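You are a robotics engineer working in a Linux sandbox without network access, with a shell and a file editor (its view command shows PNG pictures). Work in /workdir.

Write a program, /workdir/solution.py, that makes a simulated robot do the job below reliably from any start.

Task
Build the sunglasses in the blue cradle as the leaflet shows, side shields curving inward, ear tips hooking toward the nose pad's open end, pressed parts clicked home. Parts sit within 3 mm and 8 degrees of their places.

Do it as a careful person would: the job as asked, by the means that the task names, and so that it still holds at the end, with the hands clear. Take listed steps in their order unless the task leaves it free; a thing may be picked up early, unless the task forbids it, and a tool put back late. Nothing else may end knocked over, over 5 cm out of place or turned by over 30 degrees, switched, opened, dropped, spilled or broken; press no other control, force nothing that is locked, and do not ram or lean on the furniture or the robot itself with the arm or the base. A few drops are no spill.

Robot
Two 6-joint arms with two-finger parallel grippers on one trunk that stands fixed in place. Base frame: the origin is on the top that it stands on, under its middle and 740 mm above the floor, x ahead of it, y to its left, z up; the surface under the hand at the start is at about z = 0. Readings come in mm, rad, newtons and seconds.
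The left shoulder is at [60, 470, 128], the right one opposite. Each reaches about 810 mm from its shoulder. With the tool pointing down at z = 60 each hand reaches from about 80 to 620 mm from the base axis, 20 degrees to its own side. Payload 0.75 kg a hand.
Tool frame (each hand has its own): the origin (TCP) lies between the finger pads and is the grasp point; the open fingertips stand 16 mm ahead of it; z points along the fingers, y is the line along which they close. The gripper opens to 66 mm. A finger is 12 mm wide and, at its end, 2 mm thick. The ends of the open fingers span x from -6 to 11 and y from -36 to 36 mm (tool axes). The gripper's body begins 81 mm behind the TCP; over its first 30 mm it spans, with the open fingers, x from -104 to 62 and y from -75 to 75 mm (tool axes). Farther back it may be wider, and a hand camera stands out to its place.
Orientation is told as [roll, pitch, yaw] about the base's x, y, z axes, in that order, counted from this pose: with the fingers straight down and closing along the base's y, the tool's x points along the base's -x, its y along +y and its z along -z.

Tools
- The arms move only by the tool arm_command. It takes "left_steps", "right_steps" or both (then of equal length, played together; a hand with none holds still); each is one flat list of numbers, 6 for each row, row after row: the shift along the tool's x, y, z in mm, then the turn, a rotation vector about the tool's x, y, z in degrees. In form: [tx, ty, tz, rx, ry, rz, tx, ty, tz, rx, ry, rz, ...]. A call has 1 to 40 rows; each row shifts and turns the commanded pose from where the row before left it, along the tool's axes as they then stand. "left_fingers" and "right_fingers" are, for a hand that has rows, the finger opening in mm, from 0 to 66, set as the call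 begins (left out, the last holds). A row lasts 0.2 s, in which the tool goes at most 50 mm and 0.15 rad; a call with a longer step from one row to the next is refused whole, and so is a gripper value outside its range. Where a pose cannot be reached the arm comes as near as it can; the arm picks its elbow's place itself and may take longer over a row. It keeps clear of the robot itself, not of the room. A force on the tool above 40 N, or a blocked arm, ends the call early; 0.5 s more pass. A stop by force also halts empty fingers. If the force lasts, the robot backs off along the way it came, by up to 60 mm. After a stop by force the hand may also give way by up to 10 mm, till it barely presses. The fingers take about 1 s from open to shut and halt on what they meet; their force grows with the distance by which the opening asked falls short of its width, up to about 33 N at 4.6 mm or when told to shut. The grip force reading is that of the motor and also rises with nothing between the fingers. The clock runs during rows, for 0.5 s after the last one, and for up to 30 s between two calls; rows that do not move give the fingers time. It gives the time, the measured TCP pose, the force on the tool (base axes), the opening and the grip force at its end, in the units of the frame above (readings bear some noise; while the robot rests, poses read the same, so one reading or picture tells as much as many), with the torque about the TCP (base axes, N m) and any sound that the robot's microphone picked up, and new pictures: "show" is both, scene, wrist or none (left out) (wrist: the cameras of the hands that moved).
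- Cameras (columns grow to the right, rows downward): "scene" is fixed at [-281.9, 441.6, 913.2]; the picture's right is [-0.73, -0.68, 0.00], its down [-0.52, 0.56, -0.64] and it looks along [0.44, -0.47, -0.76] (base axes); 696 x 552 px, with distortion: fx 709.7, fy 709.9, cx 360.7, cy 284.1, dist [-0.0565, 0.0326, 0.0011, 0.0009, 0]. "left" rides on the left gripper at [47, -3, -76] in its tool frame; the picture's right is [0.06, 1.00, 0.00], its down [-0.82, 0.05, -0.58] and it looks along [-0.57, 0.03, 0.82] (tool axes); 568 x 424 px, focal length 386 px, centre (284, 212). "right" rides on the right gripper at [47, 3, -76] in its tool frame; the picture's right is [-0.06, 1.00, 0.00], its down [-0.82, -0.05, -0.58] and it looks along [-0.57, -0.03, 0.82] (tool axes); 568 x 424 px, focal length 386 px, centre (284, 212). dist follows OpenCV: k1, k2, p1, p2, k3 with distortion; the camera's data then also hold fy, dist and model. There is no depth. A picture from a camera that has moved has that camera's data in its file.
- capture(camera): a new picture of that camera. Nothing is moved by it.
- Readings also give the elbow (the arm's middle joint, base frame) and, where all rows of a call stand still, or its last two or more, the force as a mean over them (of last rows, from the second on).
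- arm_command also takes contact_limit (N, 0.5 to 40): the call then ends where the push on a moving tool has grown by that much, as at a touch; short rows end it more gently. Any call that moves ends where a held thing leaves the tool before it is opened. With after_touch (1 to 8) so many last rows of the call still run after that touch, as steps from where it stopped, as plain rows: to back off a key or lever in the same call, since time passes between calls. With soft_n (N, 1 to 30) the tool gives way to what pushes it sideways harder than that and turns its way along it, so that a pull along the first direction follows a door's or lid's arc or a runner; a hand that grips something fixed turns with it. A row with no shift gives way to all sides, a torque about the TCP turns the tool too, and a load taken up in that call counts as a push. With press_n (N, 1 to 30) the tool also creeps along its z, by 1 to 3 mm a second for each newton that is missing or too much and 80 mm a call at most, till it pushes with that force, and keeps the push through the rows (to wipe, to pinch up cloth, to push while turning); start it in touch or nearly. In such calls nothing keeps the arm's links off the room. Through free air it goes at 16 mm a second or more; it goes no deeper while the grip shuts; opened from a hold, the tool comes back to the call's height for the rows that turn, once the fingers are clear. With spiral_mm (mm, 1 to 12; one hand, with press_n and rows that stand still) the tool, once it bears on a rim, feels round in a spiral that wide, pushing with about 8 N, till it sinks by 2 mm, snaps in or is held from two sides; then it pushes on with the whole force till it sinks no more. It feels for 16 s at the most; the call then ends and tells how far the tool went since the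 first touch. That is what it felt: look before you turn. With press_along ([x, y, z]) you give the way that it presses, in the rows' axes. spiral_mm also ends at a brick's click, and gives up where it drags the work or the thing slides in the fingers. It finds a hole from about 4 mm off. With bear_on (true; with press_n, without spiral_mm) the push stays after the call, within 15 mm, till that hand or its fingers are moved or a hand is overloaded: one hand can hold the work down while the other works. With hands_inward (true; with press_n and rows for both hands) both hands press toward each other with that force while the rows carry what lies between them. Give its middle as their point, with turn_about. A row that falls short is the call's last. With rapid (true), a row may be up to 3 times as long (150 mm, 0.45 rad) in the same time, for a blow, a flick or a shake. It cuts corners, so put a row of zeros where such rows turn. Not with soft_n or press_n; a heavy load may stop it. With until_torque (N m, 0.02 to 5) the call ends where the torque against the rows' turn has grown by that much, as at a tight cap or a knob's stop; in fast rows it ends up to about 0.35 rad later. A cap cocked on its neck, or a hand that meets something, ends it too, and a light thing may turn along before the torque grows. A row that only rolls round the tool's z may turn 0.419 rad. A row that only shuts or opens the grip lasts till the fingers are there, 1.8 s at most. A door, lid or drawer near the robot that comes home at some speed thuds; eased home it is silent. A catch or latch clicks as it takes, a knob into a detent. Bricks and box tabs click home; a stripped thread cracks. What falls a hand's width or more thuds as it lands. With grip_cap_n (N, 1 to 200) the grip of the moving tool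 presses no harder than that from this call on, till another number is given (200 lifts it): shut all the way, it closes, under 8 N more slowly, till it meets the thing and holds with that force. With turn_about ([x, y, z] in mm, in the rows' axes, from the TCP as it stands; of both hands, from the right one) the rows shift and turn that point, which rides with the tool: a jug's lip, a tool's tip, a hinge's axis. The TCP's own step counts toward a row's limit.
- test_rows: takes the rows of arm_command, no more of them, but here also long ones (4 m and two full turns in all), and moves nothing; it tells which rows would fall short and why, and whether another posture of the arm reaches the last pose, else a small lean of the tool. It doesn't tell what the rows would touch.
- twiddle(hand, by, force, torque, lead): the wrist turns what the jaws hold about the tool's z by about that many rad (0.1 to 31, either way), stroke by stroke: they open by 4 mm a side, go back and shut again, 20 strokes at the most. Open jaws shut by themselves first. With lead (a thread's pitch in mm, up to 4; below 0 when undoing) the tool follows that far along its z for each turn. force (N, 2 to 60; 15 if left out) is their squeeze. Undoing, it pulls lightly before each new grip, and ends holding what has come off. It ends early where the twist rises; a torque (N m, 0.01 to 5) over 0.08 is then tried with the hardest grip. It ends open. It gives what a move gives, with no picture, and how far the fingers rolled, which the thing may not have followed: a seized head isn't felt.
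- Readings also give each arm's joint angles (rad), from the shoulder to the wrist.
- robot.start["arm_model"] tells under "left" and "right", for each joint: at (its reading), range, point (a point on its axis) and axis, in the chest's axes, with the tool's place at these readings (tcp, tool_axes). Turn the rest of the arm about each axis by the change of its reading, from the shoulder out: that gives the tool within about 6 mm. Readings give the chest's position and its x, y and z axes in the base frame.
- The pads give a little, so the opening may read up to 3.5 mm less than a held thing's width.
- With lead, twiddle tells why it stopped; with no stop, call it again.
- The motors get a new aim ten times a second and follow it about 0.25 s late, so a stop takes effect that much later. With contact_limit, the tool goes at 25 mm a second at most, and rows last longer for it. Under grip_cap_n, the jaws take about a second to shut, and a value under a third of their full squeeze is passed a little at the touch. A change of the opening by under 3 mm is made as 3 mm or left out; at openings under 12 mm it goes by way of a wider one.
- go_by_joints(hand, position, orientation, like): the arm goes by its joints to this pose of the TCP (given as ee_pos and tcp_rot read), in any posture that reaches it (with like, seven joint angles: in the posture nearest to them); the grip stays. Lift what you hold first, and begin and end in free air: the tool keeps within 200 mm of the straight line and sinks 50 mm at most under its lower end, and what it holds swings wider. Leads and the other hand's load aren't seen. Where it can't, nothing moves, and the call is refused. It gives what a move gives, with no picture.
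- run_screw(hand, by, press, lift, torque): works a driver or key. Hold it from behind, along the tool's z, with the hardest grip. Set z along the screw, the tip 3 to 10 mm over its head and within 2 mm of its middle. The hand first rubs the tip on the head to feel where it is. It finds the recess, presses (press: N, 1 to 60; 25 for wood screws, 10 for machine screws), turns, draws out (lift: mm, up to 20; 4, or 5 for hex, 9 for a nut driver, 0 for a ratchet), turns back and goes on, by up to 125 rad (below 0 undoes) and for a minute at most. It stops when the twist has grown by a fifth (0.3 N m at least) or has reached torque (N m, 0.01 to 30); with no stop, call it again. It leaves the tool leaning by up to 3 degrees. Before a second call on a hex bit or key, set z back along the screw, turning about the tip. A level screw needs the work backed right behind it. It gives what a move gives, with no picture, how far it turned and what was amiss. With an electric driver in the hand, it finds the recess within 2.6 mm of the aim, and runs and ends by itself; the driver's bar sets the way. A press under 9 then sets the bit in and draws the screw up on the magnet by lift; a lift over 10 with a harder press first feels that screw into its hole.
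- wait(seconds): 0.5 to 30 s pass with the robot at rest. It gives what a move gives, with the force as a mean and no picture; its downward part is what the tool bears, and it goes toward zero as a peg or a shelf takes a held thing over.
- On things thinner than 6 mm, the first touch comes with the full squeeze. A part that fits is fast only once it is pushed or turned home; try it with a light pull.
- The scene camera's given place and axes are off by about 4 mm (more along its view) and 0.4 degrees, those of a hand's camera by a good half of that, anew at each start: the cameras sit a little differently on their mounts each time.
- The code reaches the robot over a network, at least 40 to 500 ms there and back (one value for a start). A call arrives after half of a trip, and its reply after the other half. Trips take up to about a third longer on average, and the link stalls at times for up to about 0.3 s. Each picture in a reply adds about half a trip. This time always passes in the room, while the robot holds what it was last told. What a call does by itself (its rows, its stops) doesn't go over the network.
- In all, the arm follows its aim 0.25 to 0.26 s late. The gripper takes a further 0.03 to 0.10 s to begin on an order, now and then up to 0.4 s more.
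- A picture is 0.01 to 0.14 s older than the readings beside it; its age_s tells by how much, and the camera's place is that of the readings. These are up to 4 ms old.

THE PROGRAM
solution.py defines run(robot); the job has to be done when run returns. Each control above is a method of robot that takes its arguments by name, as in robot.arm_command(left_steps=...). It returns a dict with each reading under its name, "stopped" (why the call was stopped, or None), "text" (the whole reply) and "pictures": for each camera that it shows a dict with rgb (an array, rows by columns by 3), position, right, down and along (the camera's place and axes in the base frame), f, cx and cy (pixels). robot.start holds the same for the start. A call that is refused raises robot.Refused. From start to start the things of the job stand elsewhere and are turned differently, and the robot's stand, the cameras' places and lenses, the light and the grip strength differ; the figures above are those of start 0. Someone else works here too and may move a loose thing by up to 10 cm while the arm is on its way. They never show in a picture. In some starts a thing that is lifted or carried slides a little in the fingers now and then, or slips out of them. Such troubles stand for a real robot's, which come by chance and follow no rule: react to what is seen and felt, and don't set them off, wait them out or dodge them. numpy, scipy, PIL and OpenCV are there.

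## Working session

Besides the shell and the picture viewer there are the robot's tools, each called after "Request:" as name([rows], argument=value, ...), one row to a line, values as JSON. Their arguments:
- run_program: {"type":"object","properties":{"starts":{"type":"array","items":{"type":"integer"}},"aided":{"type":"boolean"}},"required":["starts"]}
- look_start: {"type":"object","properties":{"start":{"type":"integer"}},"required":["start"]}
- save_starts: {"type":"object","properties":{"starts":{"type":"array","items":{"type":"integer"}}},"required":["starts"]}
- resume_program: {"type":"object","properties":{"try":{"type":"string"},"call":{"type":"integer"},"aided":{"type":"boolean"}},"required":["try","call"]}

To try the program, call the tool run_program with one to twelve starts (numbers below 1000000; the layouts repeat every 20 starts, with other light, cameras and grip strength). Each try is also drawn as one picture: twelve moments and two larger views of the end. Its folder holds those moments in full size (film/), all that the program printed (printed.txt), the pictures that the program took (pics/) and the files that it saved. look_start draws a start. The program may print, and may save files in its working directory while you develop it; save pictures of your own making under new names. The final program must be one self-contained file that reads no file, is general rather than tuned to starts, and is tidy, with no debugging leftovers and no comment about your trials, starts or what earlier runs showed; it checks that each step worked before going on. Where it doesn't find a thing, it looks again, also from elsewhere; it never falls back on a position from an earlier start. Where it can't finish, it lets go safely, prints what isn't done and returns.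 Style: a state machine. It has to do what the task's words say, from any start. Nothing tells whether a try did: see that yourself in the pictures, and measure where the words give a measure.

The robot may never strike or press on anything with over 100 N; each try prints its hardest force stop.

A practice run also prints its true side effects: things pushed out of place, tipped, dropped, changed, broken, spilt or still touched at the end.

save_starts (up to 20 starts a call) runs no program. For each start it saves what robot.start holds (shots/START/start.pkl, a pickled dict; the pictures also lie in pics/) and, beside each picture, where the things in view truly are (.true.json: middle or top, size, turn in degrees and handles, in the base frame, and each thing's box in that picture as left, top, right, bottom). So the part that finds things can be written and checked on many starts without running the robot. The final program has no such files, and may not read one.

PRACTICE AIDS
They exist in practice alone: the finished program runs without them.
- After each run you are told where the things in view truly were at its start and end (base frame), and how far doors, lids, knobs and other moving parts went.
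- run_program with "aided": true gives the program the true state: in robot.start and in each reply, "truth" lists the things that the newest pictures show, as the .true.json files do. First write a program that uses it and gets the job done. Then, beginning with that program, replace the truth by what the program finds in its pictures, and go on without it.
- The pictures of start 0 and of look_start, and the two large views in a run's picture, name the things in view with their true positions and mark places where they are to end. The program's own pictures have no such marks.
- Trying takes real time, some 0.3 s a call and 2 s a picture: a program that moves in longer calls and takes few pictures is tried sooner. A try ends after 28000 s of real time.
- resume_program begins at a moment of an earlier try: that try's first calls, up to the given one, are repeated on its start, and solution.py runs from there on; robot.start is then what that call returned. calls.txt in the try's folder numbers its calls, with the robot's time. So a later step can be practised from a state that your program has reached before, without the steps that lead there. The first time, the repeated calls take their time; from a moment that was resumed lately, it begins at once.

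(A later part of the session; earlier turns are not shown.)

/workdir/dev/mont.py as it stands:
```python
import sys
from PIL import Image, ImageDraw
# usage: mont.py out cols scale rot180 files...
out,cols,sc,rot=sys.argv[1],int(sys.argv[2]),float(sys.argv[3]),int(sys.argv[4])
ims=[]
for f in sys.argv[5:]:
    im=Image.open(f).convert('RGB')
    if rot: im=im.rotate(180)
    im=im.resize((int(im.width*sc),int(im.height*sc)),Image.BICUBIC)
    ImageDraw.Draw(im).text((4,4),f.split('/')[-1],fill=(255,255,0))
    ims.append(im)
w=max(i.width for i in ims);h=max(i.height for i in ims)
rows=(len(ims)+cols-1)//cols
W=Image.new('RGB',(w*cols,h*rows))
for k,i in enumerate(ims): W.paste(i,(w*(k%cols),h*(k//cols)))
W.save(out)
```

Request:
run_program(starts=[200,201,202,204,206,208,210,214,215,216,217,219])

```text
start 200: the program ran to its end; ended at 872 s after 670 calls; force stops 0; side effects: none; picture: runs/047_start200/film.png
truly, at the start (base frame, mm): black side shield middle [132.0, 35.0, 20.0], turned 50.0 degrees; black side shield middle [261.0, 64.0, 20.0], turned 46.0 degrees; brown lens middle [120.0, 100.0, 23.0], turned -90.0 degrees; red temple arm middle [230.0, -163.0, 59.0], turned -90.0 degrees; yellow ear tip middle [222.0, 175.0, 39.0], turned -90.0 degrees; brown lens middle [120.0, -160.0, 23.0], turned -90.0 degrees; blue temple arm middle [230.0, 107.0, 59.0], turned -90.0 degrees; green ear tip middle [222.0, -235.0, 39.0], turned -90.0 degrees; orange nose pad middle [265.0, 193.0, 14.0], turned -91.0 degrees; sunglasses leaflet middle [514.0, -70.0, 133.0], turned -79.0 degrees
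truly, at the end (base frame, mm): black side shield middle [198.0, -92.0, 41.0], turned -92.0 degrees; black side shield middle [200.0, 34.0, 41.0], turned 89.0 degrees; brown lens middle [195.0, 5.0, 23.0], turned -89.0 degrees; red temple arm middle [199.0, 37.0, 71.0], turned -90.0 degrees; yellow ear tip middle [191.0, 37.0, 130.0], turned -90.0 degrees; brown lens middle [194.0, -63.0, 23.0], turned -90.0 degrees; blue temple arm middle [198.0, -96.0, 71.0], turned -93.0 degrees; green ear tip middle [190.0, -96.0, 130.0], turned -91.0 degrees; orange nose pad middle [193.0, -29.0, 30.0], turned -90.0 degrees; white frame front middle [195.0, -29.0, 24.0], turned -90.0 degrees; sunglasses leaflet middle [514.0, -70.0, 133.0], turned -79.0 degrees; sunglasses board middle [175.0, -30.0, 17.0], turned -90.0 degrees
The sunglasses are built.

start 201: the program ran to its end; ended at 967 s after 669 calls; force stops 0; side effects: none; picture: runs/047_start201/film.png
truly, at the start (base frame, mm): black side shield middle [263.0, -40.0, 20.0], turned 22.0 degrees; black side shield middle [103.0, -93.0, 20.0], turned 42.0 degrees; brown lens middle [120.0, 100.0, 23.0], turned -90.0 degrees; red temple arm middle [230.0, -163.0, 59.0], turned -90.0 degrees; yellow ear tip middle [222.0, 175.0, 39.0], turned -90.0 degrees; brown lens middle [120.0, -160.0, 23.0], turned -90.0 degrees; blue temple arm middle [230.0, 107.0, 59.0], turned -90.0 degrees; green ear tip middle [222.0, -235.0, 39.0], turned -90.0 degrees; orange nose pad middle [75.0, 155.0, 14.0], turned -133.0 degrees; white frame front middle [195.0, -30.0, 24.0], turned -90.0 degrees; sunglasses board middle [175.0, -30.0, 17.0], turned -90.0 degrees; sunglasses leaflet middle [474.0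, -151.0, 133.0], turned -106.0 degrees
truly, at the end (base frame, mm): black side shield middle [199.0, 32.0, 41.0], turned 88.0 degrees; black side shield middle [198.0, -92.0, 41.0], turned -91.0 degrees; brown lens middle [195.0, 4.0, 23.0], turned -104.0 degrees; red temple arm middle [200.0, 36.0, 71.0], turned -92.0 degrees; yellow ear tip middle [191.0, 36.0, 130.0], turned -89.0 degrees; brown lens middle [195.0, -64.0, 23.0], turned -79.0 degrees; blue temple arm middle [198.0, -96.0, 71.0], turned -91.0 degrees; green ear tip middle [190.0, -96.0, 130.0], turned -92.0 degrees; orange nose pad middle [194.0, -30.0, 30.0], turned -91.0 degrees; sunglasses leaflet middle [474.0, -151.0, 133.0], turned -106.0 degrees; white frame front middle [195.0, -30.0, 24.0], turned -91.0 degrees; sunglasses board middle [175.0, -30.0, 17.0], turned -90.0 degrees
The sunglasses are built.

start 202: the program ran to its end; ended at 1025 s after 722 calls; force stops 0; side effects: none; picture: runs/047_start202/film.png
truly, at the start (base frame, mm): black side shield middle [90.0, 270.0, 20.0], turned -45.0 degrees; black side shield middle [301.0, -198.0, 7.0], turned -34.0 degrees; brown lens middle [120.0, 200.0, 23.0], turned -90.0 degrees; red temple arm middle [230.0, -63.0, 59.0], turned -90.0 degrees; yellow ear tip middle [222.0, 275.0, 39.0], turned -90.0 degrees; brown lens middle [120.0, -60.0, 23.0], turned -90.0 degrees; blue temple arm middle [230.0, 207.0, 59.0], turned -90.0 degrees; green ear tip middle [222.0, -135.0, 39.0], turned -90.0 degrees; orange nose pad middle [127.0, -159.0, 14.0], turned 20.0 degrees; sunglasses leaflet middle [421.0, 122.0, 133.0], turned -91.0 degrees
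truly, at the end (base frame, mm): black side shield middle [197.0, 133.0, 41.0], turned 91.0 degrees; black side shield middle [200.0, 8.0, 41.0], turned -92.0 degrees; brown lens middle [194.0, 105.0, 23.0], turned -89.0 degrees; red temple arm middle [197.0, 137.0, 71.0], turned -92.0 degrees; yellow ear tip middle [189.0, 137.0, 130.0], turned -88.0 degrees; brown lens middle [195.0, 37.0, 23.0], turned -90.0 degrees; blue temple arm middle [200.0, 5.0, 71.0], turned -91.0 degrees; green ear tip middle [191.0, 4.0, 130.0], turned -90.0 degrees; orange nose pad middle [193.0, 71.0, 30.0], turned -89.0 degrees; sunglasses leaflet middle [421.0, 122.0, 133.0], turned -91.0 degrees; white frame front middle [195.0, 71.0, 24.0], turned -89.0 degrees; sunglasses board middle [175.0, 70.0, 17.0], turned -90.0 degrees
The sunglasses are built.

start 204: the program ran to its end; ended at 850 s after 673 calls; force stops 0; side effects: none; picture: runs/047_start204/film.png
truly, at the start (base frame, mm): black side shield middle [260.0, 68.0, 20.0], turned -113.0 degrees; black side shield middle [271.0, -106.0, 20.0], turned -52.0 degrees; brown lens middle [120.0, 100.0, 23.0], turned -90.0 degrees; red temple arm middle [230.0, -163.0, 59.0], turned -90.0 degrees; yellow ear tip middle [222.0, 175.0, 39.0], turned -90.0 degrees; brown lens middle [120.0, -160.0, 23.0], turned -90.0 degrees; blue temple arm middle [230.0, 107.0, 59.0], turned -90.0 degrees; green ear tip middle [222.0, -235.0, 39.0], turned -90.0 degrees; orange nose pad middle [88.0, -110.0, 14.0], turned -92.0 degrees; sunglasses leaflet middle [498.0, 19.0, 133.0], turned -103.0 degrees; white frame front middle [195.0, -30.0, 24.0], turned -90.0 degrees; sunglasses board middle [175.0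, -30.0, 17.0], turned -90.0 degrees
truly, at the end (base frame, mm): black side shield middle [199.0, 33.0, 41.0], turned 90.0 degrees; black side shield middle [199.0, -92.0, 41.0], turned -90.0 degrees; brown lens middle [195.0, 4.0, 23.0], turned -90.0 degrees; red temple arm middle [199.0, 37.0, 71.0], turned -90.0 degrees; yellow ear tip middle [191.0, 37.0, 130.0], turned -91.0 degrees; brown lens middle [195.0, -64.0, 23.0], turned -90.0 degrees; blue temple arm middle [199.0, -96.0, 71.0], turned -90.0 degrees; green ear tip middle [191.0, -96.0, 130.0], turned -89.0 degrees; orange nose pad middle [194.0, -30.0, 30.0], turned -90.0 degrees; white frame front middle [195.0, -30.0, 24.0], turned -90.0 degrees; sunglasses board middle [174.0, -29.0, 17.0], turned -90.0 degrees
The sunglasses are built.

start 206: the program ran to its end; ended at 1552 s after 1088 calls; force stops 0; side effects: none; picture: runs/047_start206/film.png
truly, at the start (base frame, mm): black side shield middle [55.0, 249.0, 9.0], turned -50.0 degrees; black side shield middle [69.0, -261.0, 9.0], turned -117.0 degrees; brown lens middle [120.0, 150.0, 23.0], turned -90.0 degrees; red temple arm middle [230.0, -113.0, 59.0], turned -90.0 degrees; yellow ear tip middle [222.0, 225.0, 39.0], turned -90.0 degrees; brown lens middle [120.0, -110.0, 23.0], turned -90.0 degrees; blue temple arm middle [230.0, 157.0, 59.0], turned -90.0 degrees; green ear tip middle [222.0, -185.0, 39.0], turned -90.0 degrees; orange nose pad middle [278.0, 179.0, 13.0], turned 103.0 degrees
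truly, at the end (base frame, mm): black side shield middle [199.0, 85.0, 46.0], turned 89.0 degrees; black side shield middle [199.0, -41.0, 41.0], turned -90.0 degrees; brown lens middle [195.0, 57.0, 26.0], turned -91.0 degrees; red temple arm middle [199.0, 87.0, 76.0], turned -91.0 degrees; yellow ear tip middle [191.0, 85.0, 135.0], turned -90.0 degrees; brown lens middle [195.0, -11.0, 24.0], turned -90.0 degrees; blue temple arm middle [199.0, -45.0, 71.0], turned -91.0 degrees; green ear tip middle [191.0, -46.0, 130.0], turned -92.0 degrees; orange nose pad middle [194.0, 22.0, 32.0], turned -88.0 degrees; white frame front middle [195.0, 23.0, 26.0], turned -90.0 degrees; sunglasses leaflet middle [461.0, -22.0, 133.0], turned -81.0 degrees; sunglasses board middle [175.0, 20.0, 17.0], turned -90.0 degrees
right shield: the fingers met something on the way down
right shield: the fingers met something on the way down
yellow ear tip: it does not click
The sunglasses are built.

start 208: the program ran to its end; ended at 1139 s after 827 calls; force stops 0; side effects: none; picture: runs/047_start208/film.png
truly, at the start (base frame, mm): black side shield middle [80.0, 178.0, 20.0], turned -37.0 degrees; black side shield middle [187.0, 77.0, 20.0], turned -86.0 degrees; brown lens middle [120.0, 100.0, 23.0], turned -90.0 degrees; red temple arm middle [230.0, -163.0, 59.0], turned -90.0 degrees; yellow ear tip middle [222.0, 175.0, 39.0], turned -90.0 degrees; brown lens middle [120.0, -160.0, 23.0], turned -90.0 degrees; blue temple arm middle [230.0, 107.0, 59.0], turned -90.0 degrees; green ear tip middle [222.0, -235.0, 39.0], turned -90.0 degrees; orange nose pad middle [224.0, 231.0, 9.0], turned -14.0 degrees; sunglasses leaflet middle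 [421.0, -113.0, 133.0], turned -84.0 degrees; white frame front middle [195.0, -30.0, 24.0], turned -90.0 degrees
truly, at the end (base frame, mm): black side shield middle [199.0, 33.0, 41.0], turned 91.0 degrees; black side shield middle [200.0, -93.0, 41.0], turned -92.0 degrees; brown lens middle [195.0, 4.0, 23.0], turned -90.0 degrees; red temple arm middle [199.0, 36.0, 71.0], turned -91.0 degrees; yellow ear tip middle [191.0, 36.0, 130.0], turned -88.0 degrees; brown lens middle [195.0, -64.0, 23.0], turned -89.0 degrees; blue temple arm middle [199.0, -96.0, 71.0], turned -90.0 degrees; green ear tip middle [191.0, -96.0, 130.0], turned -91.0 degrees; orange nose pad middle [194.0, -30.0, 30.0], turned -88.0 degrees; sunglasses leaflet middle [421.0, -113.0, 133.0], turned -84.0 degrees; white frame front middle [195.0, -30.0, 24.0], turned -90.0 degrees; sunglasses board middle [175.0, -30.0, 17.0], turned -90.0 degrees
The sunglasses are built.

start 210: the program ran to its end; ended at 954 s after 756 calls; force stops 0; side effects: none; picture: runs/047_start210/film.png
truly, at the start (base frame, mm): black side shield middle [191.0, 108.0, 20.0], turned -154.0 degrees; black side shield middle [84.0, 4.0, 20.0], turned -4.0 degrees; brown lens middle [120.0, 100.0, 23.0], turned -90.0 degrees; red temple arm middle [230.0, -163.0, 59.0], turned -90.0 degrees; yellow ear tip middle [222.0, 175.0, 39.0], turned -90.0 degrees; brown lens middle [120.0, -160.0, 23.0], turned -90.0 degrees; blue temple arm middle [230.0, 107.0, 59.0], turned -90.0 degrees; green ear tip middle [222.0, -235.0, 39.0], turned -90.0 degrees; orange nose pad middle [270.0, 192.0, 14.0], turned 159.0 degrees; sunglasses leaflet middle [495.0, -135.0, 133.0], turned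 -111.0 degrees
truly, at the end (base frame, mm): black side shield middle [200.0, 32.0, 41.0], turned 90.0 degrees; black side shield middle [198.0, -93.0, 41.0], turned -89.0 degrees; brown lens middle [196.0, 4.0, 23.0], turned -91.0 degrees; red temple arm middle [200.0, 36.0, 71.0], turned -88.0 degrees; yellow ear tip middle [192.0, 36.0, 130.0], turned -92.0 degrees; brown lens middle [195.0, -64.0, 23.0], turned -91.0 degrees; blue temple arm middle [199.0, -97.0, 71.0], turned -88.0 degrees; green ear tip middle [190.0, -97.0, 130.0], turned -91.0 degrees; orange nose pad middle [194.0, -31.0, 30.0], turned -90.0 degrees; sunglasses leaflet middle [495.0, -135.0, 133.0], turned -111.0 degrees; white frame front middle [195.0, -30.0, 24.0], turned -91.0 degrees; sunglasses board middle [175.0, -31.0, 17.0], turned -90.0 degrees
The sunglasses are built.

start 214: the program ran to its end; ended at 1056 s after 837 calls; force stops 1, the hardest at 40 N; side effects: none; picture: runs/047_start214/film.png
truly, at the start (base frame, mm): black side shield middle [134.0, 221.0, 20.0], turned -37.0 degrees; black side shield middle [147.0, -274.0, 20.0], turned 64.0 degrees; brown lens middle [120.0, 100.0, 23.0], turned -90.0 degrees; red temple arm middle [230.0, -163.0, 59.0], turned -90.0 degrees; yellow ear tip middle [222.0, 175.0, 39.0], turned -90.0 degrees; brown lens middle [120.0, -160.0, 23.0], turned -90.0 degrees; blue temple arm middle [230.0, 107.0, 59.0], turned -90.0 degrees; green ear tip middle [222.0, -235.0, 39.0], turned -90.0 degrees; orange nose pad middle [235.0, -126.0, 14.0], turned 93.0 degrees; white frame front middle [195.0, -30.0, 24.0], turned -90.0 degrees; sunglasses board middle [175.0, -30.0, 17.0], turned -90.0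 degrees; sunglasses leaflet middle [513.0, 7.0, 133.0], turned -84.0 degrees
truly, at the end (base frame, mm): black side shield middle [200.0, 32.0, 41.0], turned 89.0 degrees; black side shield middle [199.0, -94.0, 41.0], turned -90.0 degrees; brown lens middle [195.0, 3.0, 23.0], turned -90.0 degrees; red temple arm middle [200.0, 36.0, 71.0], turned -91.0 degrees; yellow ear tip middle [191.0, 36.0, 130.0], turned -90.0 degrees; brown lens middle [195.0, -65.0, 23.0], turned -90.0 degrees; blue temple arm middle [199.0, -97.0, 71.0], turned -89.0 degrees; green ear tip middle [110.0, -241.0, 13.0], turned -119.0 degrees; orange nose pad middle [194.0, -31.0, 30.0], turned -91.0 degrees; white frame front middle [195.0, -31.0, 24.0], turned -90.0 degrees; sunglasses board middle [175.0, -30.0, 17.0], turned -90.0 degrees
green ear tip: a move ended early: stopped in row 1 (right hand): the force on the tool passed its limit at 40 N (the readings are from after the stop); the commanded pose is now the measured one
green ear tip: it is not where it was
green ear tip: there is no clear way for the hand
green ear tip: there is no clear way for the hand
green ear tip: there is no clear way for the hand
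green ear tip: there is no clear way for the hand
green ear tip: there is no clear way for the hand
green ear tip: there is no clear way for the hand
green ear tip: there is no clear way for the hand
green ear tip: there is no clear way for the hand
green ear tip: there is no clear way for the hand
Not done: green ear tip

start 215: the program ran to its end; ended at 814 s after 672 calls; force stops 0; side effects: none; picture: runs/047_start215/film.png
truly, at the start (base frame, mm): black side shield middle [96.0, 174.0, 20.0], turned 14.0 degrees; black side shield middle [68.0, -269.0, 18.0], turned -45.0 degrees; brown lens middle [120.0, 100.0, 23.0], turned -90.0 degrees; red temple arm middle [230.0, -163.0, 59.0], turned -90.0 degrees; yellow ear tip middle [222.0, 175.0, 39.0], turned -90.0 degrees; brown lens middle [120.0, -160.0, 23.0], turned -90.0 degrees; blue temple arm middle [230.0, 107.0, 59.0], turned -90.0 degrees; green ear tip middle [222.0, -235.0, 39.0], turned -90.0 degrees; orange nose pad middle [273.0, -139.0, 14.0], turned -140.0 degrees; white frame front middle [195.0, -30.0, 24.0], turned -90.0 degrees; sunglasses leaflet middle [476.0, -81.0, 133.0], turned -84.0 degrees; sunglasses board middle [175.0, -30.0, 17.0], turned -90.0 degrees
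truly, at the end (base frame, mm): black side shield middle [200.0, 34.0, 41.0], turned 89.0 degrees; black side shield middle [198.0, -92.0, 41.0], turned -91.0 degrees; brown lens middle [195.0, 5.0, 23.0], turned -90.0 degrees; red temple arm middle [199.0, 37.0, 71.0], turned -91.0 degrees; yellow ear tip middle [191.0, 37.0, 130.0], turned -89.0 degrees; brown lens middle [195.0, -63.0, 23.0], turned -91.0 degrees; blue temple arm middle [198.0, -96.0, 71.0], turned -91.0 degrees; green ear tip middle [190.0, -96.0, 130.0], turned -91.0 degrees; orange nose pad middle [193.0, -29.0, 30.0], turned -91.0 degrees; sunglasses leaflet middle [476.0, -81.0, 133.0], turned -84.0 degrees; white frame front middle [195.0, -29.0, 24.0], turned -91.0 degrees; sunglasses board middle [175.0, -30.0, 17.0], turned -90.0 degrees
The sunglasses are built.

start 216: the program ran to its end; ended at 1154 s after 782 calls; force stops 0; side effects: none; picture: runs/047_start216/film.png
truly, at the start (base frame, mm): black side shield middle [299.0, -66.0, 9.0], turned -171.0 degrees; black side shield middle [158.0, -273.0, 20.0], turned -48.0 degrees; brown lens middle [120.0, 100.0, 23.0], turned -90.0 degrees; red temple arm middle [230.0, -163.0, 59.0], turned -90.0 degrees; yellow ear tip middle [222.0, 175.0, 39.0], turned -90.0 degrees; brown lens middle [120.0, -160.0, 23.0], turned -90.0 degrees; blue temple arm middle [230.0, 107.0, 59.0], turned -90.0 degrees; green ear tip middle [222.0, -235.0, 39.0], turned -90.0 degrees; orange nose pad middle [135.0, 46.0, 14.0], turned -52.0 degrees; sunglasses leaflet middle [507.0, -44.0, 133.0], turned -98.0 degrees; white frame front middle [195.0, -30.0, 24.0], turned -90.0 degrees; sunglasses board middle [175.0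, -30.0, 17.0], turned -90.0 degrees
truly, at the end (base frame, mm): black side shield middle [200.0, 34.0, 41.0], turned 89.0 degrees; black side shield middle [199.0, -92.0, 41.0], turned -90.0 degrees; brown lens middle [195.0, 5.0, 23.0], turned -90.0 degrees; yellow ear tip middle [191.0, 37.0, 130.0], turned -88.0 degrees; brown lens middle [195.0, -63.0, 23.0], turned -90.0 degrees; blue temple arm middle [199.0, -95.0, 71.0], turned -88.0 degrees; green ear tip middle [191.0, -95.0, 130.0], turned -90.0 degrees; orange nose pad middle [194.0, -29.0, 30.0], turned -90.0 degrees; white frame front middle [195.0, -29.0, 24.0], turned -90.0 degrees; sunglasses board middle [175.0, -30.0, 17.0], turned -90.0 degrees
left shield: it is not where it was
The sunglasses are built.

start 217: the program ran to its end; ended at 1167 s after 892 calls; force stops 0; side effects: none; picture: runs/047_start217/film.png
truly, at the start (base frame, mm): black side shield middle [241.0, 291.0, 9.0], turned -82.0 degrees; black side shield middle [272.0, 106.0, 20.0], turned -129.0 degrees; brown lens middle [120.0, 150.0, 23.0], turned -90.0 degrees; red temple arm middle [230.0, -113.0, 59.0], turned -90.0 degrees; yellow ear tip middle [222.0, 225.0, 39.0], turned -90.0 degrees; brown lens middle [120.0, -110.0, 23.0], turned -90.0 degrees; blue temple arm middle [230.0, 157.0, 59.0], turned -90.0 degrees; green ear tip middle [222.0, -185.0, 39.0], turned -90.0 degrees; orange nose pad middle [221.0, 189.0, 14.0], turned -95.0 degrees; sunglasses leaflet middle [452.0, 67.0, 133.0], turned -78.0 degrees
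truly, at the end (base frame, mm): black side shield middle [198.0, 83.0, 41.0], turned 91.0 degrees; black side shield middle [199.0, -42.0, 41.0], turned -91.0 degrees; brown lens middle [194.0, 54.0, 23.0], turned -90.0 degrees; red temple arm middle [198.0, 87.0, 71.0], turned -90.0 degrees; yellow ear tip middle [190.0, 86.0, 130.0], turned -88.0 degrees; brown lens middle [195.0, -14.0, 23.0], turned -89.0 degrees; blue temple arm middle [200.0, -46.0, 71.0], turned -93.0 degrees; green ear tip middle [191.0, -46.0, 130.0], turned -90.0 degrees; orange nose pad middle [193.0, 21.0, 30.0], turned -92.0 degrees; sunglasses leaflet middle [452.0, 67.0, 133.0], turned -78.0 degrees; white frame front middle [195.0, 20.0, 24.0], turned -89.0 degrees
The sunglasses are built.

start 219: the program ran to its end; ended at 1012 s after 787 calls; force stops 0; side effects: none; picture: runs/047_start219/film.png
truly, at the start (base frame, mm): black side shield middle [215.0, 343.0, 9.0], turned -161.0 degrees; black side shield middle [100.0, -9.0, 20.0], turned -112.0 degrees; brown lens middle [120.0, 200.0, 23.0], turned -90.0 degrees; red temple arm middle [230.0, -63.0, 59.0], turned -90.0 degrees; yellow ear tip middle [222.0, 275.0, 39.0], turned -90.0 degrees; brown lens middle [120.0, -60.0, 23.0], turned -90.0 degrees; blue temple arm middle [230.0, 207.0, 59.0], turned -90.0 degrees; green ear tip middle [222.0, -135.0, 39.0], turned -90.0 degrees; orange nose pad middle [106.0, 325.0, 12.0], turned -1.0 degrees; sunglasses leaflet middle [468.0, 34.0, 133.0], turned -102.0 degrees
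truly, at the end (base frame, mm): black side shield middle [197.0, 133.0, 41.0], turned 92.0 degrees; black side shield middle [199.0, 8.0, 41.0], turned -89.0 degrees; brown lens middle [193.0, 105.0, 23.0], turned -89.0 degrees; red temple arm middle [196.0, 137.0, 71.0], turned -91.0 degrees; yellow ear tip middle [188.0, 137.0, 130.0], turned -89.0 degrees; brown lens middle [194.0, 37.0, 23.0], turned -89.0 degrees; blue temple arm middle [198.0, 4.0, 71.0], turned -91.0 degrees; green ear tip middle [190.0, 4.0, 130.0], turned -89.0 degrees; orange nose pad middle [192.0, 71.0, 30.0], turned -89.0 degrees; white frame front middle [193.0, 71.0, 24.0], turned -89.0 degrees; sunglasses board middle [173.0, 70.0, 17.0], turned -90.0 degrees; sunglasses leaflet middle [468.0, 34.0, 133.0], turned -102.0 degrees
nose pad: it is not where it was
The sunglasses are built.
```

```bash
cd /workdir; n=$(grep -n '== pick \[yellow' runs/047_start206/log.txt | head -1 | cut -d: -f1); tail -n +$n runs/047_start206/log.txt | cut -c1-330 | head -90
```

```text
== pick [yellow ear tip] t=1255 call=789 cpu=127 wall=21:01:29
 grip 25 -> 25.0
 travel left to [234. 222. 118.] err [1.7 -2.1 5.2]
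 lower left 0.8 err [0.24 0.45] rot [-0.62 -0.46 -0.04] n 0 F [0.9 -0.9 4.7] gap 25.0
 pic 107 L True [(0, 0.74, 163), (24, 0.73, 166), (50, 0.75, 166)] board [196.48 17.81] -0.6 frame [-0.1 -0.37 -0.1 ]
 track yellow moved [0.13 0.25 0.02] [-0.21 -0.11 -0.77] at [34.91 205.48 14.64] out 0.28/0.34 filled 1.00
 lower left 3.2 err [-0.24 -0.38] rot [-0.26 0.14 -0.07] n 5 F [0.1 -2.5 5.9] gap 25.0
 pic 108 L True [(0, 0.69, 141), (24, 0.71, 140), (50, 0.7, 140)] board [196.57 18.02] -0.6 frame [-0.1 -0.38 -0.1 ]
 track yellow moved [-0.03 -0.01 0.03] [-0.09 0.06 1.14] at [34.86 205.61 14.64] out 0.43/0.43 filled 1.00
 lower left -0.1 err [-0.09 -0.33] rot [0.19 -0.25 -0.11] n 5 F [1.2 -0.8 5.7] gap 25.0
 grip 0 -> 8.3
== lift [yellow ear tip] t=1276 call=805 cpu=128 wall=21:01:54
 pic 109 L True [(0, 0.75, 88), (24, 0.75, 87), (50, 0.75, 87)] board [196.58 18.1 ] -0.6 frame [-0.1 -0.39 -0.1 ]
 track yellow moved [-0.86 0.35 0.23] [-0.62 0.87 -1.83] at [33.65 205.33 14.78] out 0.46/0.58 filled 1.00
 track yellow moved [-1.85 0.04 2.88] [0.31 2.28 -0.74] at [32.07 205.55 17.25] out 0.64/0.67 filled 1.00
 rise 30 n 5 worst [0.86 0.59] gap 8.3
 pic 110 L True [(0, 0.76, 164)] board [196.4 18.56] -0.6 frame [-0.1 -0.39 -0.1 ]
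 track yellow moved [-0.07 0.21 0.12] [-2.08 -0.12 0.06] at [32.83 204.1 49.08] out 0.35/0.43 filled 0.99
 track yellow moved [-1.09 0.32 1.55] [-1.82 -6.43 -0.27] at [34.43 204.31 51.45] out 0.31/0.35 filled 1.00
== carry [yellow ear tip] t=1284 call=812 cpu=129 wall=21:02:11
 plan left pinch [0. 1. 0.] 9 tilt 10>12 cost 4.0 
 travel left to [205. 85. 177.] err [1.4 -2.5 8.1]
== insert [yellow ear tip] t=1288 call=814 cpu=129 wall=21:02:18
 lower left 1.0 err [0.47 0.98] rot [-0.26 -0.13 0.25] n 2 F [0.3 -4.4 4.3] gap 8.3
 pic 111 L True [(0, 0.84, 327)] board [196.6 18.66] -0.6 frame [-0.19 -0.73 -0.04]
 track yellow moved [0.11 -0.04 0.35] [-0.21 -1.17 0.12] at [4.38 66.23 137.27] out 0.90/0.94 filled 0.98
 track red moved [-0.51 0.52 0.02] [0.3 -0.26 -0.62] at [3.72 66.78 20.02] out 0.96/1.00 filled 1.00
 lower left -0.4 err [-1.67 -0.71] rot [-1.13 -0.1 -0.05] n 1 F [2.6 -13.4 1.9] gap 8.3
 pic 112 L True [(0, 0.83, 330)] board [196.76 18.65] -0.6 frame [-0.28 -0.83 -0.06]
 track yellow moved [0.58 -0. 0.49] [-0.4 -0.03 0.67] at [4.67 67.13 125.71] out 0.84/0.85 filled 0.97
 track red moved [-0.16 0.7 0.05] [0.24 -0.04 -1.13] at [3.87 66.91 20.05] out 0.98/1.00 filled 1.00
 lower left 0.6 err [-0.7 0.58] rot [0.1 -1.01 -0.65] n 7 F [1.4 -6.1 2.7] gap 8.3
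 steps -0.8,-0.3,-2.2/3 -0.7,-0.4,-1.9/3 -0.7,-0.3,-0.9/4 -0.7,0.3,-0.6/4 -0.7,0.4,-0.6/7 -0.7,0.7,-0.5/8 -0.7,0.6,-0.6/3
 lower left 7.9 err [0.48 -1.12] rot [-0.23 -0.89 -0.71] n 4 F [-0.9 0.3 1.7] gap 8.3
 steps -0.5,0.2,-8.0/8 -0.3,0.2,-8.1/8 0.0,0.0,-7.8/10 0.5,-1.1,-7.9/2
 rise 20 n 4 worst [1.13 0.8 ] gap 8.3
 lower left 1.9 err [-1.03 -0.35] rot [0.48 0. -0.28] n 3 F [3.3 -12.4 2.3] gap 8.3
 pic 113 L True [(0, 0.86, 322)] board [197.05 18.83] -0.5 frame [-0.31 -0.17 0.32]
 track yellow moved [0.43 -0.05 0.29] [-0.32 -0.51 0.5 ] at [5.83 66.02 138.87] out 0.90/0.92 filled 0.97
 track red moved [-0.38 1.03 0. ] [0.21 -0.18 -0.83] at [3.77 67.21 20. ] out 0.94/0.97 filled 1.00
 lower left 1.5 err [1.01 0.71] rot [0.59 0.11 0.35] n 5 F [1.7 -1.3 5.2] gap 8.3
 pic 114 L True [(0, 0.85, 331)] board [197.16 18.82] -0.5 frame [-0.35 -0.09 0.33]
 track yellow moved [0.63 -0.02 0.52] [-0.45 0.06 0.76] at [3.11 66.19 127.4 ] out 0.80/0.82 filled 0.96
 track yellow moved [-1.58 0.03 1.31] [-1.24 -3.69 1.08] at [2.46 65.98 128.79] out 0.76/0.90 filled 0.99
 track red moved [-0.55 0.95 -0.03] [0.32 -0.29 -0.69] at [3.71 67.23 19.97] out 0.93/0.98 filled 1.00
 lower left 1.7 err [-0.54 -0.27] rot [1.48 3.59 -0.38] n 8 F [-0.8 3.7 4.4] gap 8.3
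 steps 1.8,0.8,-4.4/4 0.1,-0.1,-2.8/6 -0.0,0.4,-2.3/7 -0.7,0.2,-1.9/6 -0.9,0.1,-1.8/8 -0.5,-0.2,-1.6/11 -0.7,0.1,-1.6/19 -0.5,-0.3,-1.7/4
 lower left 9.4 err [-0.72 -0.39] rot [1.38 3.6 -0.23] n 4 F [-1.1 6. 4.7] gap 8.3
 steps -0.6,-0.6,-9.6/8 -0.7,0.7,-9.6/11 -0.7,0.7,-9.5/12 -0.7,-0.4,-9.4/5
 rise 18 n 4 worst [0.85 0.49] gap 8.3
 lower left 2.0 err [0.09 0.1 ] rot [0.39 -0.07 -0.17] n 4 F [1.2 -1.9 5.2] gap 8.3
 pic 115 L True [(0, 0.84, 352)] board [197.11 18.93] -0.5 frame [-0.3 0.08 0.28]
 track yellow moved [0.91 -0.08 -0.88] [0.75 0.79 -0.79] at [3.05 66.7 137.58] out 0.87/0.91 filled 0.99
 track red moved [-0.45 0.77 -0.01] [0.2 -0.25 -0.63] at [3.77 66.95 19.99] out 0.95/1.00 filled 1.00
 lower left 0.9 err [-0.07 -0.22] rot [-0.42 -0.21 -0.01] n 3 F [0.9 -1.4 5.2] gap 8.3
 pic 116 L True [(0, 0.86, 343)] board [197.25 18.96] -0.5 frame [-0.35 0.13 0.23]
 track yellow moved [0.93 -0.11 -0.87] [0.87 0.8 -0.86] at [2.47 66.83 126.63] out 0.85/0.90 filled 0.99
 track red moved [0.22 0.73 0.07] [0.31 0.26 -1.17] at [3.99 67. 20.07] out 0.94/0.96 filled 1.00
 lower left 0.3 err [1.16 0.97] rot [-0.38 -0.17 0.11] n 2 F [0.6 -2. 6.1] gap 8.3
 steps 1.1,-0.0,-2.1/5 1.2,1.0,-0.3/6
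 lower left 0.0 err [-0.37 -0.63] rot [-0.5 -0.27 0.43] n 6 F [-2.2 2.4 6.6] gap 8.3
 steps 1.1,0.9,-5.6/5 0.6,0.5,-3.4/8 0.4,0.8,-2.8/9 0.3,-0.4,-0.6/5 -0.4,-0.6,-0.1/8 -0.4,-0.6,-0.0/7
 lower left 10.3 err [-0.75 0.02] rot [-0.27 -0.16 0.46] n 5 F [-3. 5.3 5.1] gap 8.3
 steps -0.6,-0.2,-12.3/8 -0.4,0.4,-11.8/11 -0.8,0.3,-10.9/13 -0.9,0.1,-10.4/13 -0.8,0.0,-10.3/5
!! yellow ear tip: it does not click
== recover [yellow ear tip] t=1359 call=882 cpu=134 wall=21:04:59
 rise 40 n 6 worst [0.96 1.32] gap 8.3
 pic 117 L True [(0, 0.63, 354), (24, 0.64, 354), (50, 0.64, 353)] board [197.22 18.96] -0.5 frame [-0.34 0.15 0.24]
 track yellow moved [0.64 0.05 -0.63] [0.27 0.79 -1.16] at [5.25 65.89 151.65] out 0.91/0.91 filled 1.00
== carry [yellow ear tip] t=1367 call=889 cpu=134 wall=21:05:18
 travel left to [206. 86. 176.] err [-0.2 -1.6 6.4]
== insert [yellow ear tip] t=1370 call=891 cpu=134 wall=21:05:25
 lower left 1.6 err [0.12 0.44] rot [-0.23 -0.15 -0.12] n 2 F [0.9 -1.2 4.9] gap 8.3
 pic 118 L True [(0, 0.65, 350), (24, 0.66, 350), (50, 0.61, 343)] board [197.31 18.95] -0.5 frame [-0.37 0.19 0.23]
 track yellow moved [0.81 -0.11 -0.75] [0.87 0.71 -0.89] at [4.3 66.1 138.52] out 0.77/0.81 filled 0.99
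 track yellow moved [2.42 0.05 -1.18] [0.53 3.91 -0.1 ] at [4.55 66.23 137.66] out 0.80/0.83 filled 0.96
 track red moved [-0.48 1.25 -0.04] [-0.83 -0.32 0.27] at [3.81 66.51 19.97] out 0.20/0.26 filled 0.82
 lower left -0.6 err [-0.17 -0.19] rot [-0.75 -0.1 -0.16] n 2 F [1.9 -8. 2.7] gap 8.3
 pic 119 L True [(0, 0.69, 340), (24, 0.69, 340), (50, 0.69, 342)] board [197.39 19. ] -0.5 frame [-0.39 0.22 0.22]
 track yellow moved [0.41 -0.13 -0.42] [0.84 0.19 -1.02] at [3.14 67.93 125.35] out 0.79/0.87 filled 0.99
 track red NONE moved [0. 0. 0.] [0. 0. 0.] at [4. 66. 20.] out 0.03/0.03 filled 0.47
 lower left 0.2 err [0.24 0.56] rot [-0.4 0.52 0.18] n 4 F [-0.4 1.4 3.1] gap 8.3
 steps 0.9,-1.5,-2.7/3 0.9,-1.0,-2.4/1 0.7,-0.4,-1.4/1 0.2,0.6,-0.2/3
 lower left 3.4 err [0.06 0.22] rot [0.4 0.78 0.46] n 6 F [1.4 -5.6 7.5] gap 8.3
 steps -0.1,1.9,-6.3/5 0.0,2.5,-5.4/10 0.2,1.8,-3.8/11 0.4,1.4,-3.4/13 0.2,0.7,-3.4/12 0.1,0.2,-3.4/8
 rise 25 n 5 worst [1.35 3.06] gap 8.3
 lower left 0.2 err [0.25 1.23] rot [-0.12 0.4 0. ] n 3 F [4.1 -14.1 2.2] gap 8.3
 pic 120 L True [(0, 0.65, 349), (24, 0.66, 346), (50, 0.66, 346)] board [197.58 18.91] -0.5 frame [-0.04 0.87 0.31]
 track yellow moved [0.49 0.02 -0.47] [0.25 0.34 -1.08] at [4.02 64.36 137.4 ] out 0.76/0.83 filled 0.99
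 track red moved [0.23 0.69 0.04] [-0.38 0.16 -0.48] at [4.09 66.35 20.04] out 0.16/0.25 filled 0.96
```

```bash
cd /workdir && n=$(grep -n '== pick \[green' runs/047_start214/log.txt | head -1 | cut -d: -f1); tail -n +$n runs/047_start214/log.txt | cut -c1-330 | head -75
```

```text
== pick [green ear tip] t=774 call=585 cpu=55 wall=20:52:53
 grip 25 -> 25.1
 travel right to [235. -234. 118.] err [2.3 2.1 5.3]
 lower left -0.2 err [0.72 -0.35] rot [0.4 -0.15 0.12] n 0 F [0.8 0.4 5.4] gap 25.1
 pic 79 R True [(0, 0.96, 131)] board [197.82 -28.87] 0.0 frame [0.06 -0.87 -0.37]
 track green moved [-0.11 -0.2 -0.01] [0.09 -0.29 0.28] at [36.27 -204.02 14.67] out 1.00/1.00 filled 1.00
 lower left 3.3 err [-0.17 -0.1 ] rot [0.2 -0.15 0.05] n 5 F [0.4 0.7 5.6] gap 25.1
 pic 80 R True [(0, 0.91, 116)] board [197.63 -28.93] 0.0 frame [0.07 -0.86 -0.37]
 track green moved [-0. 0.06 0.17] [-0.08 0.07 -0.31] at [36.23 -204.05 14.84] out 0.92/0.92 filled 1.00
 lower left -0.4 err [-0.01 0.19] rot [0.12 -0.19 -0.18] n 6 F [1.2 1.3 5.3] gap 25.1
 reply ['stopped in row 1 (right hand): the force on the tool passed its limit at 40 N (the readings are from after the stop); the commanded pose is now the measured one']
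 joints [1.02 -0.05 2.33 -0.19 0.79 1.2 ] gap 7.6 F [-2. -3.6 -2.6]
!! green ear tip: a move ended early: stopped in row 1 (right hand): the force on the tool passed its limit at 40 N (the readings are from after the stop); the commanded pose is now the measured one
== recover [green ear tip] t=792 call=602 cpu=56 wall=20:53:14
 rise 70 n 6 worst [0.7 0.68] gap 8.0
== choose [green ear tip] t=799 call=608 cpu=56 wall=20:53:26
 anchor lag [-0.39 0.5 -5.98 -0.02 -0.81 0.15]
 anchored True [-1.18 0.39 -5.4 -0.25 -1.04 0.15]
 travel right to [260. -400. 230.] err [2. 0.3 2.2]
 plan right pinch [0. 1. 0.] 9 tilt 10>10 cost 4.8 
== pick [green ear tip] t=802 call=609 cpu=56 wall=20:53:31
 reply ['heard: thud']
 grip 25 -> 25.1
 travel right to [232. -234. 108.] err [0.4 2.5 4.1]
 lower left 0.2 err [-0.27 0.34] rot [0.67 -0.39 0.16] n 0 F [2.1 0.5 5.4] gap 25.1
 pic 81 R True [(0, 0.94, 181)] board [197.27 -29.44] 0.0 frame [0.08 -0.83 -0.37]
 track green NONE moved [0. 0. 0.] [0. 0. 0.] at [36.33 -204.09 14.67] out 0.15/0.20 filled 0.00
!! green ear tip: it is not where it was
== recover [green ear tip] t=814 call=613 cpu=57 wall=20:53:43
== choose [green ear tip] t=814 call=613 cpu=57 wall=20:53:43
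== survey [green ear tip] t=814 call=613 cpu=57 wall=20:53:43
 travel right to [260. -400. 230.] err [1.3 -0.1 3.4]
 grip 66 -> 65.9
 travel right to [211. -76. 260.] err [-1.3 1.1 9.4]
 pic 82 R True [(0, 0.98, 587)] board [197.03 -29.72] 0.1 frame [0.07 -0.66 -0.38]
 travel right to [181. -273. 260.] err [-0.7 1.1 4.7]
 pic 83 R True [(0, 0.96, 293)] board [196.96 -29.96] 0.1 frame [0.05 -0.62 -0.39]
 travel right to [221. -201. 251.] err [0.3 1.4 6.1]
 pic 84 R True [(0, 0.87, 303)] board [196.99 -30.02] 0.1 frame [0.08 -0.57 -0.35]
 travel right to [81. -79. 155.] err [-1.5 4.9 8.2]
 pic 85 R True [(0, 0.94, 453)] board [196.95 -30.09] 0.1 frame [0.13 -0.4 -0.36]
 travel right to [304. -315. 234.] err [-1.3 0.6 5.1]
 pic 86 R False [(0, 0.0, 0)] board [196.95 -30.09] 0.1 frame [0.13 -0.4 -0.36]
 travel right to [260. -400. 230.] err [-0.9 0.1 3.4]
 grip 66 -> 65.9
 travel left to [165. 112. 260.] err [-0.1 -0. 8.3]
 pic 87 L True [(0, 0.87, 386)] board [197.01 -30.01] 0.1 frame [0.14 -0.4 -0.37]
 travel left to [211. 265. 260.] err [-0.7 1.1 5.2]
 pic 88 L True [(0, 0.95, 102)] board [197.04 -30.01] 0.1 frame [0.14 -0.4 -0.37]
 travel left to [210. 112. 251.] err [0.6 1.7 9.6]
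 pic 89 L True [(0, 0.89, 320)] board [197.09 -29.96] 0.1 frame [0.11 -0.42 -0.4 ]
 travel left to [98. 94. 155.] err [0. -2. 5.7]
 pic 90 L True [(0, 0.95, 391)] board [197.08 -29.97] 0.1 frame [0.12 -0.48 -0.42]
 travel left to [253. 322. 234.] err [-1.5 0.4 3.1]
 pic 91 L False [(0, 0.0, 0)] board [197.08 -29.97] 0.1 frame [0.12 -0.48 -0.42]
 travel left to [260. 400. 230.] err [0.4 0.7 3.9]
 leaflet [515.47 10.03 0. 0. 0. 6. ] {1: 580.0, -1: np.float64(640.0)}
== find [green ear tip] t=867 call=638 cpu=59 wall=20:54:39
 sightings green [array([218., -264., 23.])]
 grip 66 -> 65.9
 travel right to [200. -321. 150.] err [0.7 2.5 2.7]
 pic 92 R True [(0, 0.98, 306)] board [197.1 -30.09] 0.1 frame [0.13 -0.49 -0.41]
 travel right to [301. -281. 134.] err [2.2 1.6 5.1]
 pic 93 R True [(0, 0.97, 160)] board [197.05 -30.1 ] 0.1 frame [0.13 -0.49 -0.41]
 sightings green [array([216., -264., 14.])]
 recognise green [9] 2 lead 1.21 (array([214.13, -258.66, 13.06]), 'tilt 93 yaw -97')
== choose [green ear tip] t=879 call=642 cpu=62 wall=20:54:54
 travel right to [260. -400. 230.] err [0.2 -0.3 2.2]
 plan right pinch [1. 0. 0.] 12.9 tilt 43>50 cost 10.5 REST
== pick [green ear tip] t=887 call=643 cpu=67 wall=20:55:12
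 grip 19.9 -> 19.5
 travel right to [220. -267. 68.] err [1.1 2.4 2.4]
 lower left -0.7 err [0.65 -0.77] rot [0.63 -0.27 -0.08] n 0 F [-1.1 0.8 4.3] gap 19.5
 pic 94 R True [(0, 0.97, 61)] board [197.05 -29.99] 0.1 frame [0.13 -0.49 -0.41]
 track green moved [-1.16 -0.02 0.13] [-0.29 -0.8 -0.82] at [39.64 -239.48 14.8 ] out 0.86/0.97 filled 1.00
```

```bash
cd /workdir/runs/047_start206 && python3 ../../dev/mont.py /tmp/m.png 3 0.5 0 o107_1yellow.jpg o109_1yellow.jpg o109_2yellow.jpg o110_1yellow.jpg o111_1yellow.jpg o119_1yellow.jpg; cd ../047_start214;  n=$(grep -n '== pick \[green' log.txt | tail -1 | cut -d: -f1); tail -n +$n log.txt | cut -c1-230 | head -44
```

```text
== pick [green ear tip] t=974 call=692 cpu=86 wall=20:57:46
 grip 19.9 -> 20.0
 travel right to [165. -189. 68.] err [2.3 3.6 4. ]
 lower left 0.7 err [1.12 -0.4 ] rot [0.32 -0.15 -0.45] n 0 F [-0.1 0.8 5. ] gap 20.0
 pic 101 R True [(0, 0.98, 133)] board [196.17 -30.15] 0.1 frame [0.19 -0.67 -0.47]
 track green moved [0.14 -0.29 0.05] [-0.84 -0.85 -0.21] at [-35.66 -166. 13.66] out 0.94/0.94 filled 1.00
 lower left 1.3 err [0.28 -0.04] rot [0.01 -0.42 -0.37] n 2 F [0.2 0.9 5.1] gap 20.0
 pic 102 R True [(0, 0.94, 107)] board [196.05 -30.12] 0.2 frame [0.25 -0.74 -0.47]
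 track green moved [-0.01 0.08 -0.1 ] [-0.27 -0.38 -0.09] at [-35.75 -165.78 13.46] out 1.00/1.00 filled 1.00
 lower left 0.3 err [0.42 0.15] rot [0.11 -0.12 -0.16] n 4 F [-0.9 -0.2 4.6] gap 20.0
 grip 0 -> 8.0
== lift [green ear tip] t=1012 call=704 cpu=87 wall=20:58:03
 pic 103 R True [(0, 0.91, 56)] board [195.84 -30.12] 0.2 frame [0.31 -0.81 -0.46]
 track green moved [-0.35 -0.47 0.42] [2. -0.7 0.05] at [-35.85 -166.11 13.28] out 0.82/0.82 filled 1.00
 rise 50 n 6 worst [0.52 0.54] gap 8.0
 pic 104 R True [(0, 0.91, 99)] board [196.11 -30.43] 0.3 frame [0.46 -0.89 -0.36]
 track green moved [0.18 0.22 -0.35] [0.1 -0.39 -0.05] at [-36.35 -165.69 64.77] out 0.83/0.83 filled 1.00
== carry [green ear tip] t=1020 call=712 cpu=88 wall=20:58:16
!! green ear tip: there is no clear way for the hand
== recover [green ear tip] t=1020 call=712 cpu=88 wall=20:58:17
 pic 105 R True [(0, 0.9, 101)] board [196.08 -30.55] 0.3 frame [0.48 -0.91 -0.35]
 track green moved [0.19 0.24 -0.39] [0.05 -0.37 -0.04] at [-36.42 -165.1 65.12] out 0.79/0.80 filled 1.00
== carry [green ear tip] t=1022 call=713 cpu=88 wall=20:58:20
!! green ear tip: there is no clear way for the hand
== recover [green ear tip] t=1022 call=713 cpu=88 wall=20:58:20
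 pic 106 R True [(0, 0.89, 103)] board [196.06 -30.64] 0.4 frame [0.5 -0.92 -0.34]
 track green moved [0.18 0.18 -0.28] [0.04 -0.45 -0.13] at [-36.5 -164.8 65.67] out 0.81/0.81 filled 1.00
== carry [green ear tip] t=1023 call=714 cpu=89 wall=20:58:23
!! green ear tip: there is no clear way for the hand
== recover [green ear tip] t=1023 call=714 cpu=89 wall=20:58:23
 pic 107 R True [(0, 0.91, 101)] board [196.02 -30.69] 0.4 frame [0.5 -0.92 -0.34]
 track green moved [0.16 0.17 -0.29] [0.02 -0.32 -0.1 ] at [-36.5 -164.5 65.87] out 0.80/0.81 filled 1.00
== carry [green ear tip] t=1025 call=715 cpu=89 wall=20:58:26
!! green ear tip: there is no clear way for the hand
== recover [green ear tip] t=1025 call=715 cpu=90 wall=20:58:26
 pic 108 R True [(0, 0.92, 103)] board [195.99 -30.74] 0.4 frame [0.5 -0.92 -0.34]
 track green moved [0.19 0.24 -0.41] [0.12 -0.25 -0.05] at [-36.37 -164.14 66.07] out 0.80/0.81 filled 1.00
== carry [green ear tip] t=1026 call=716 cpu=90 wall=20:58:29
!! green ear tip: there is no clear way for the hand
== recover [green ear tip] t=1026 call=716 cpu=90 wall=20:58:29
 pic 109 R True [(0, 0.9, 102)] board [195.99 -30.76] 0.4 frame [0.5 -0.92 -0.34]
 track green moved [0.17 0.21 -0.38] [0.07 -0.18 -0.05] at [-36.36 -163.94 66.46] out 0.80/0.80 filled 1.00
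== carry [green ear tip] t=1028 call=717 cpu=91 wall=20:58:32
!! green ear tip: there is no clear way for the hand
```

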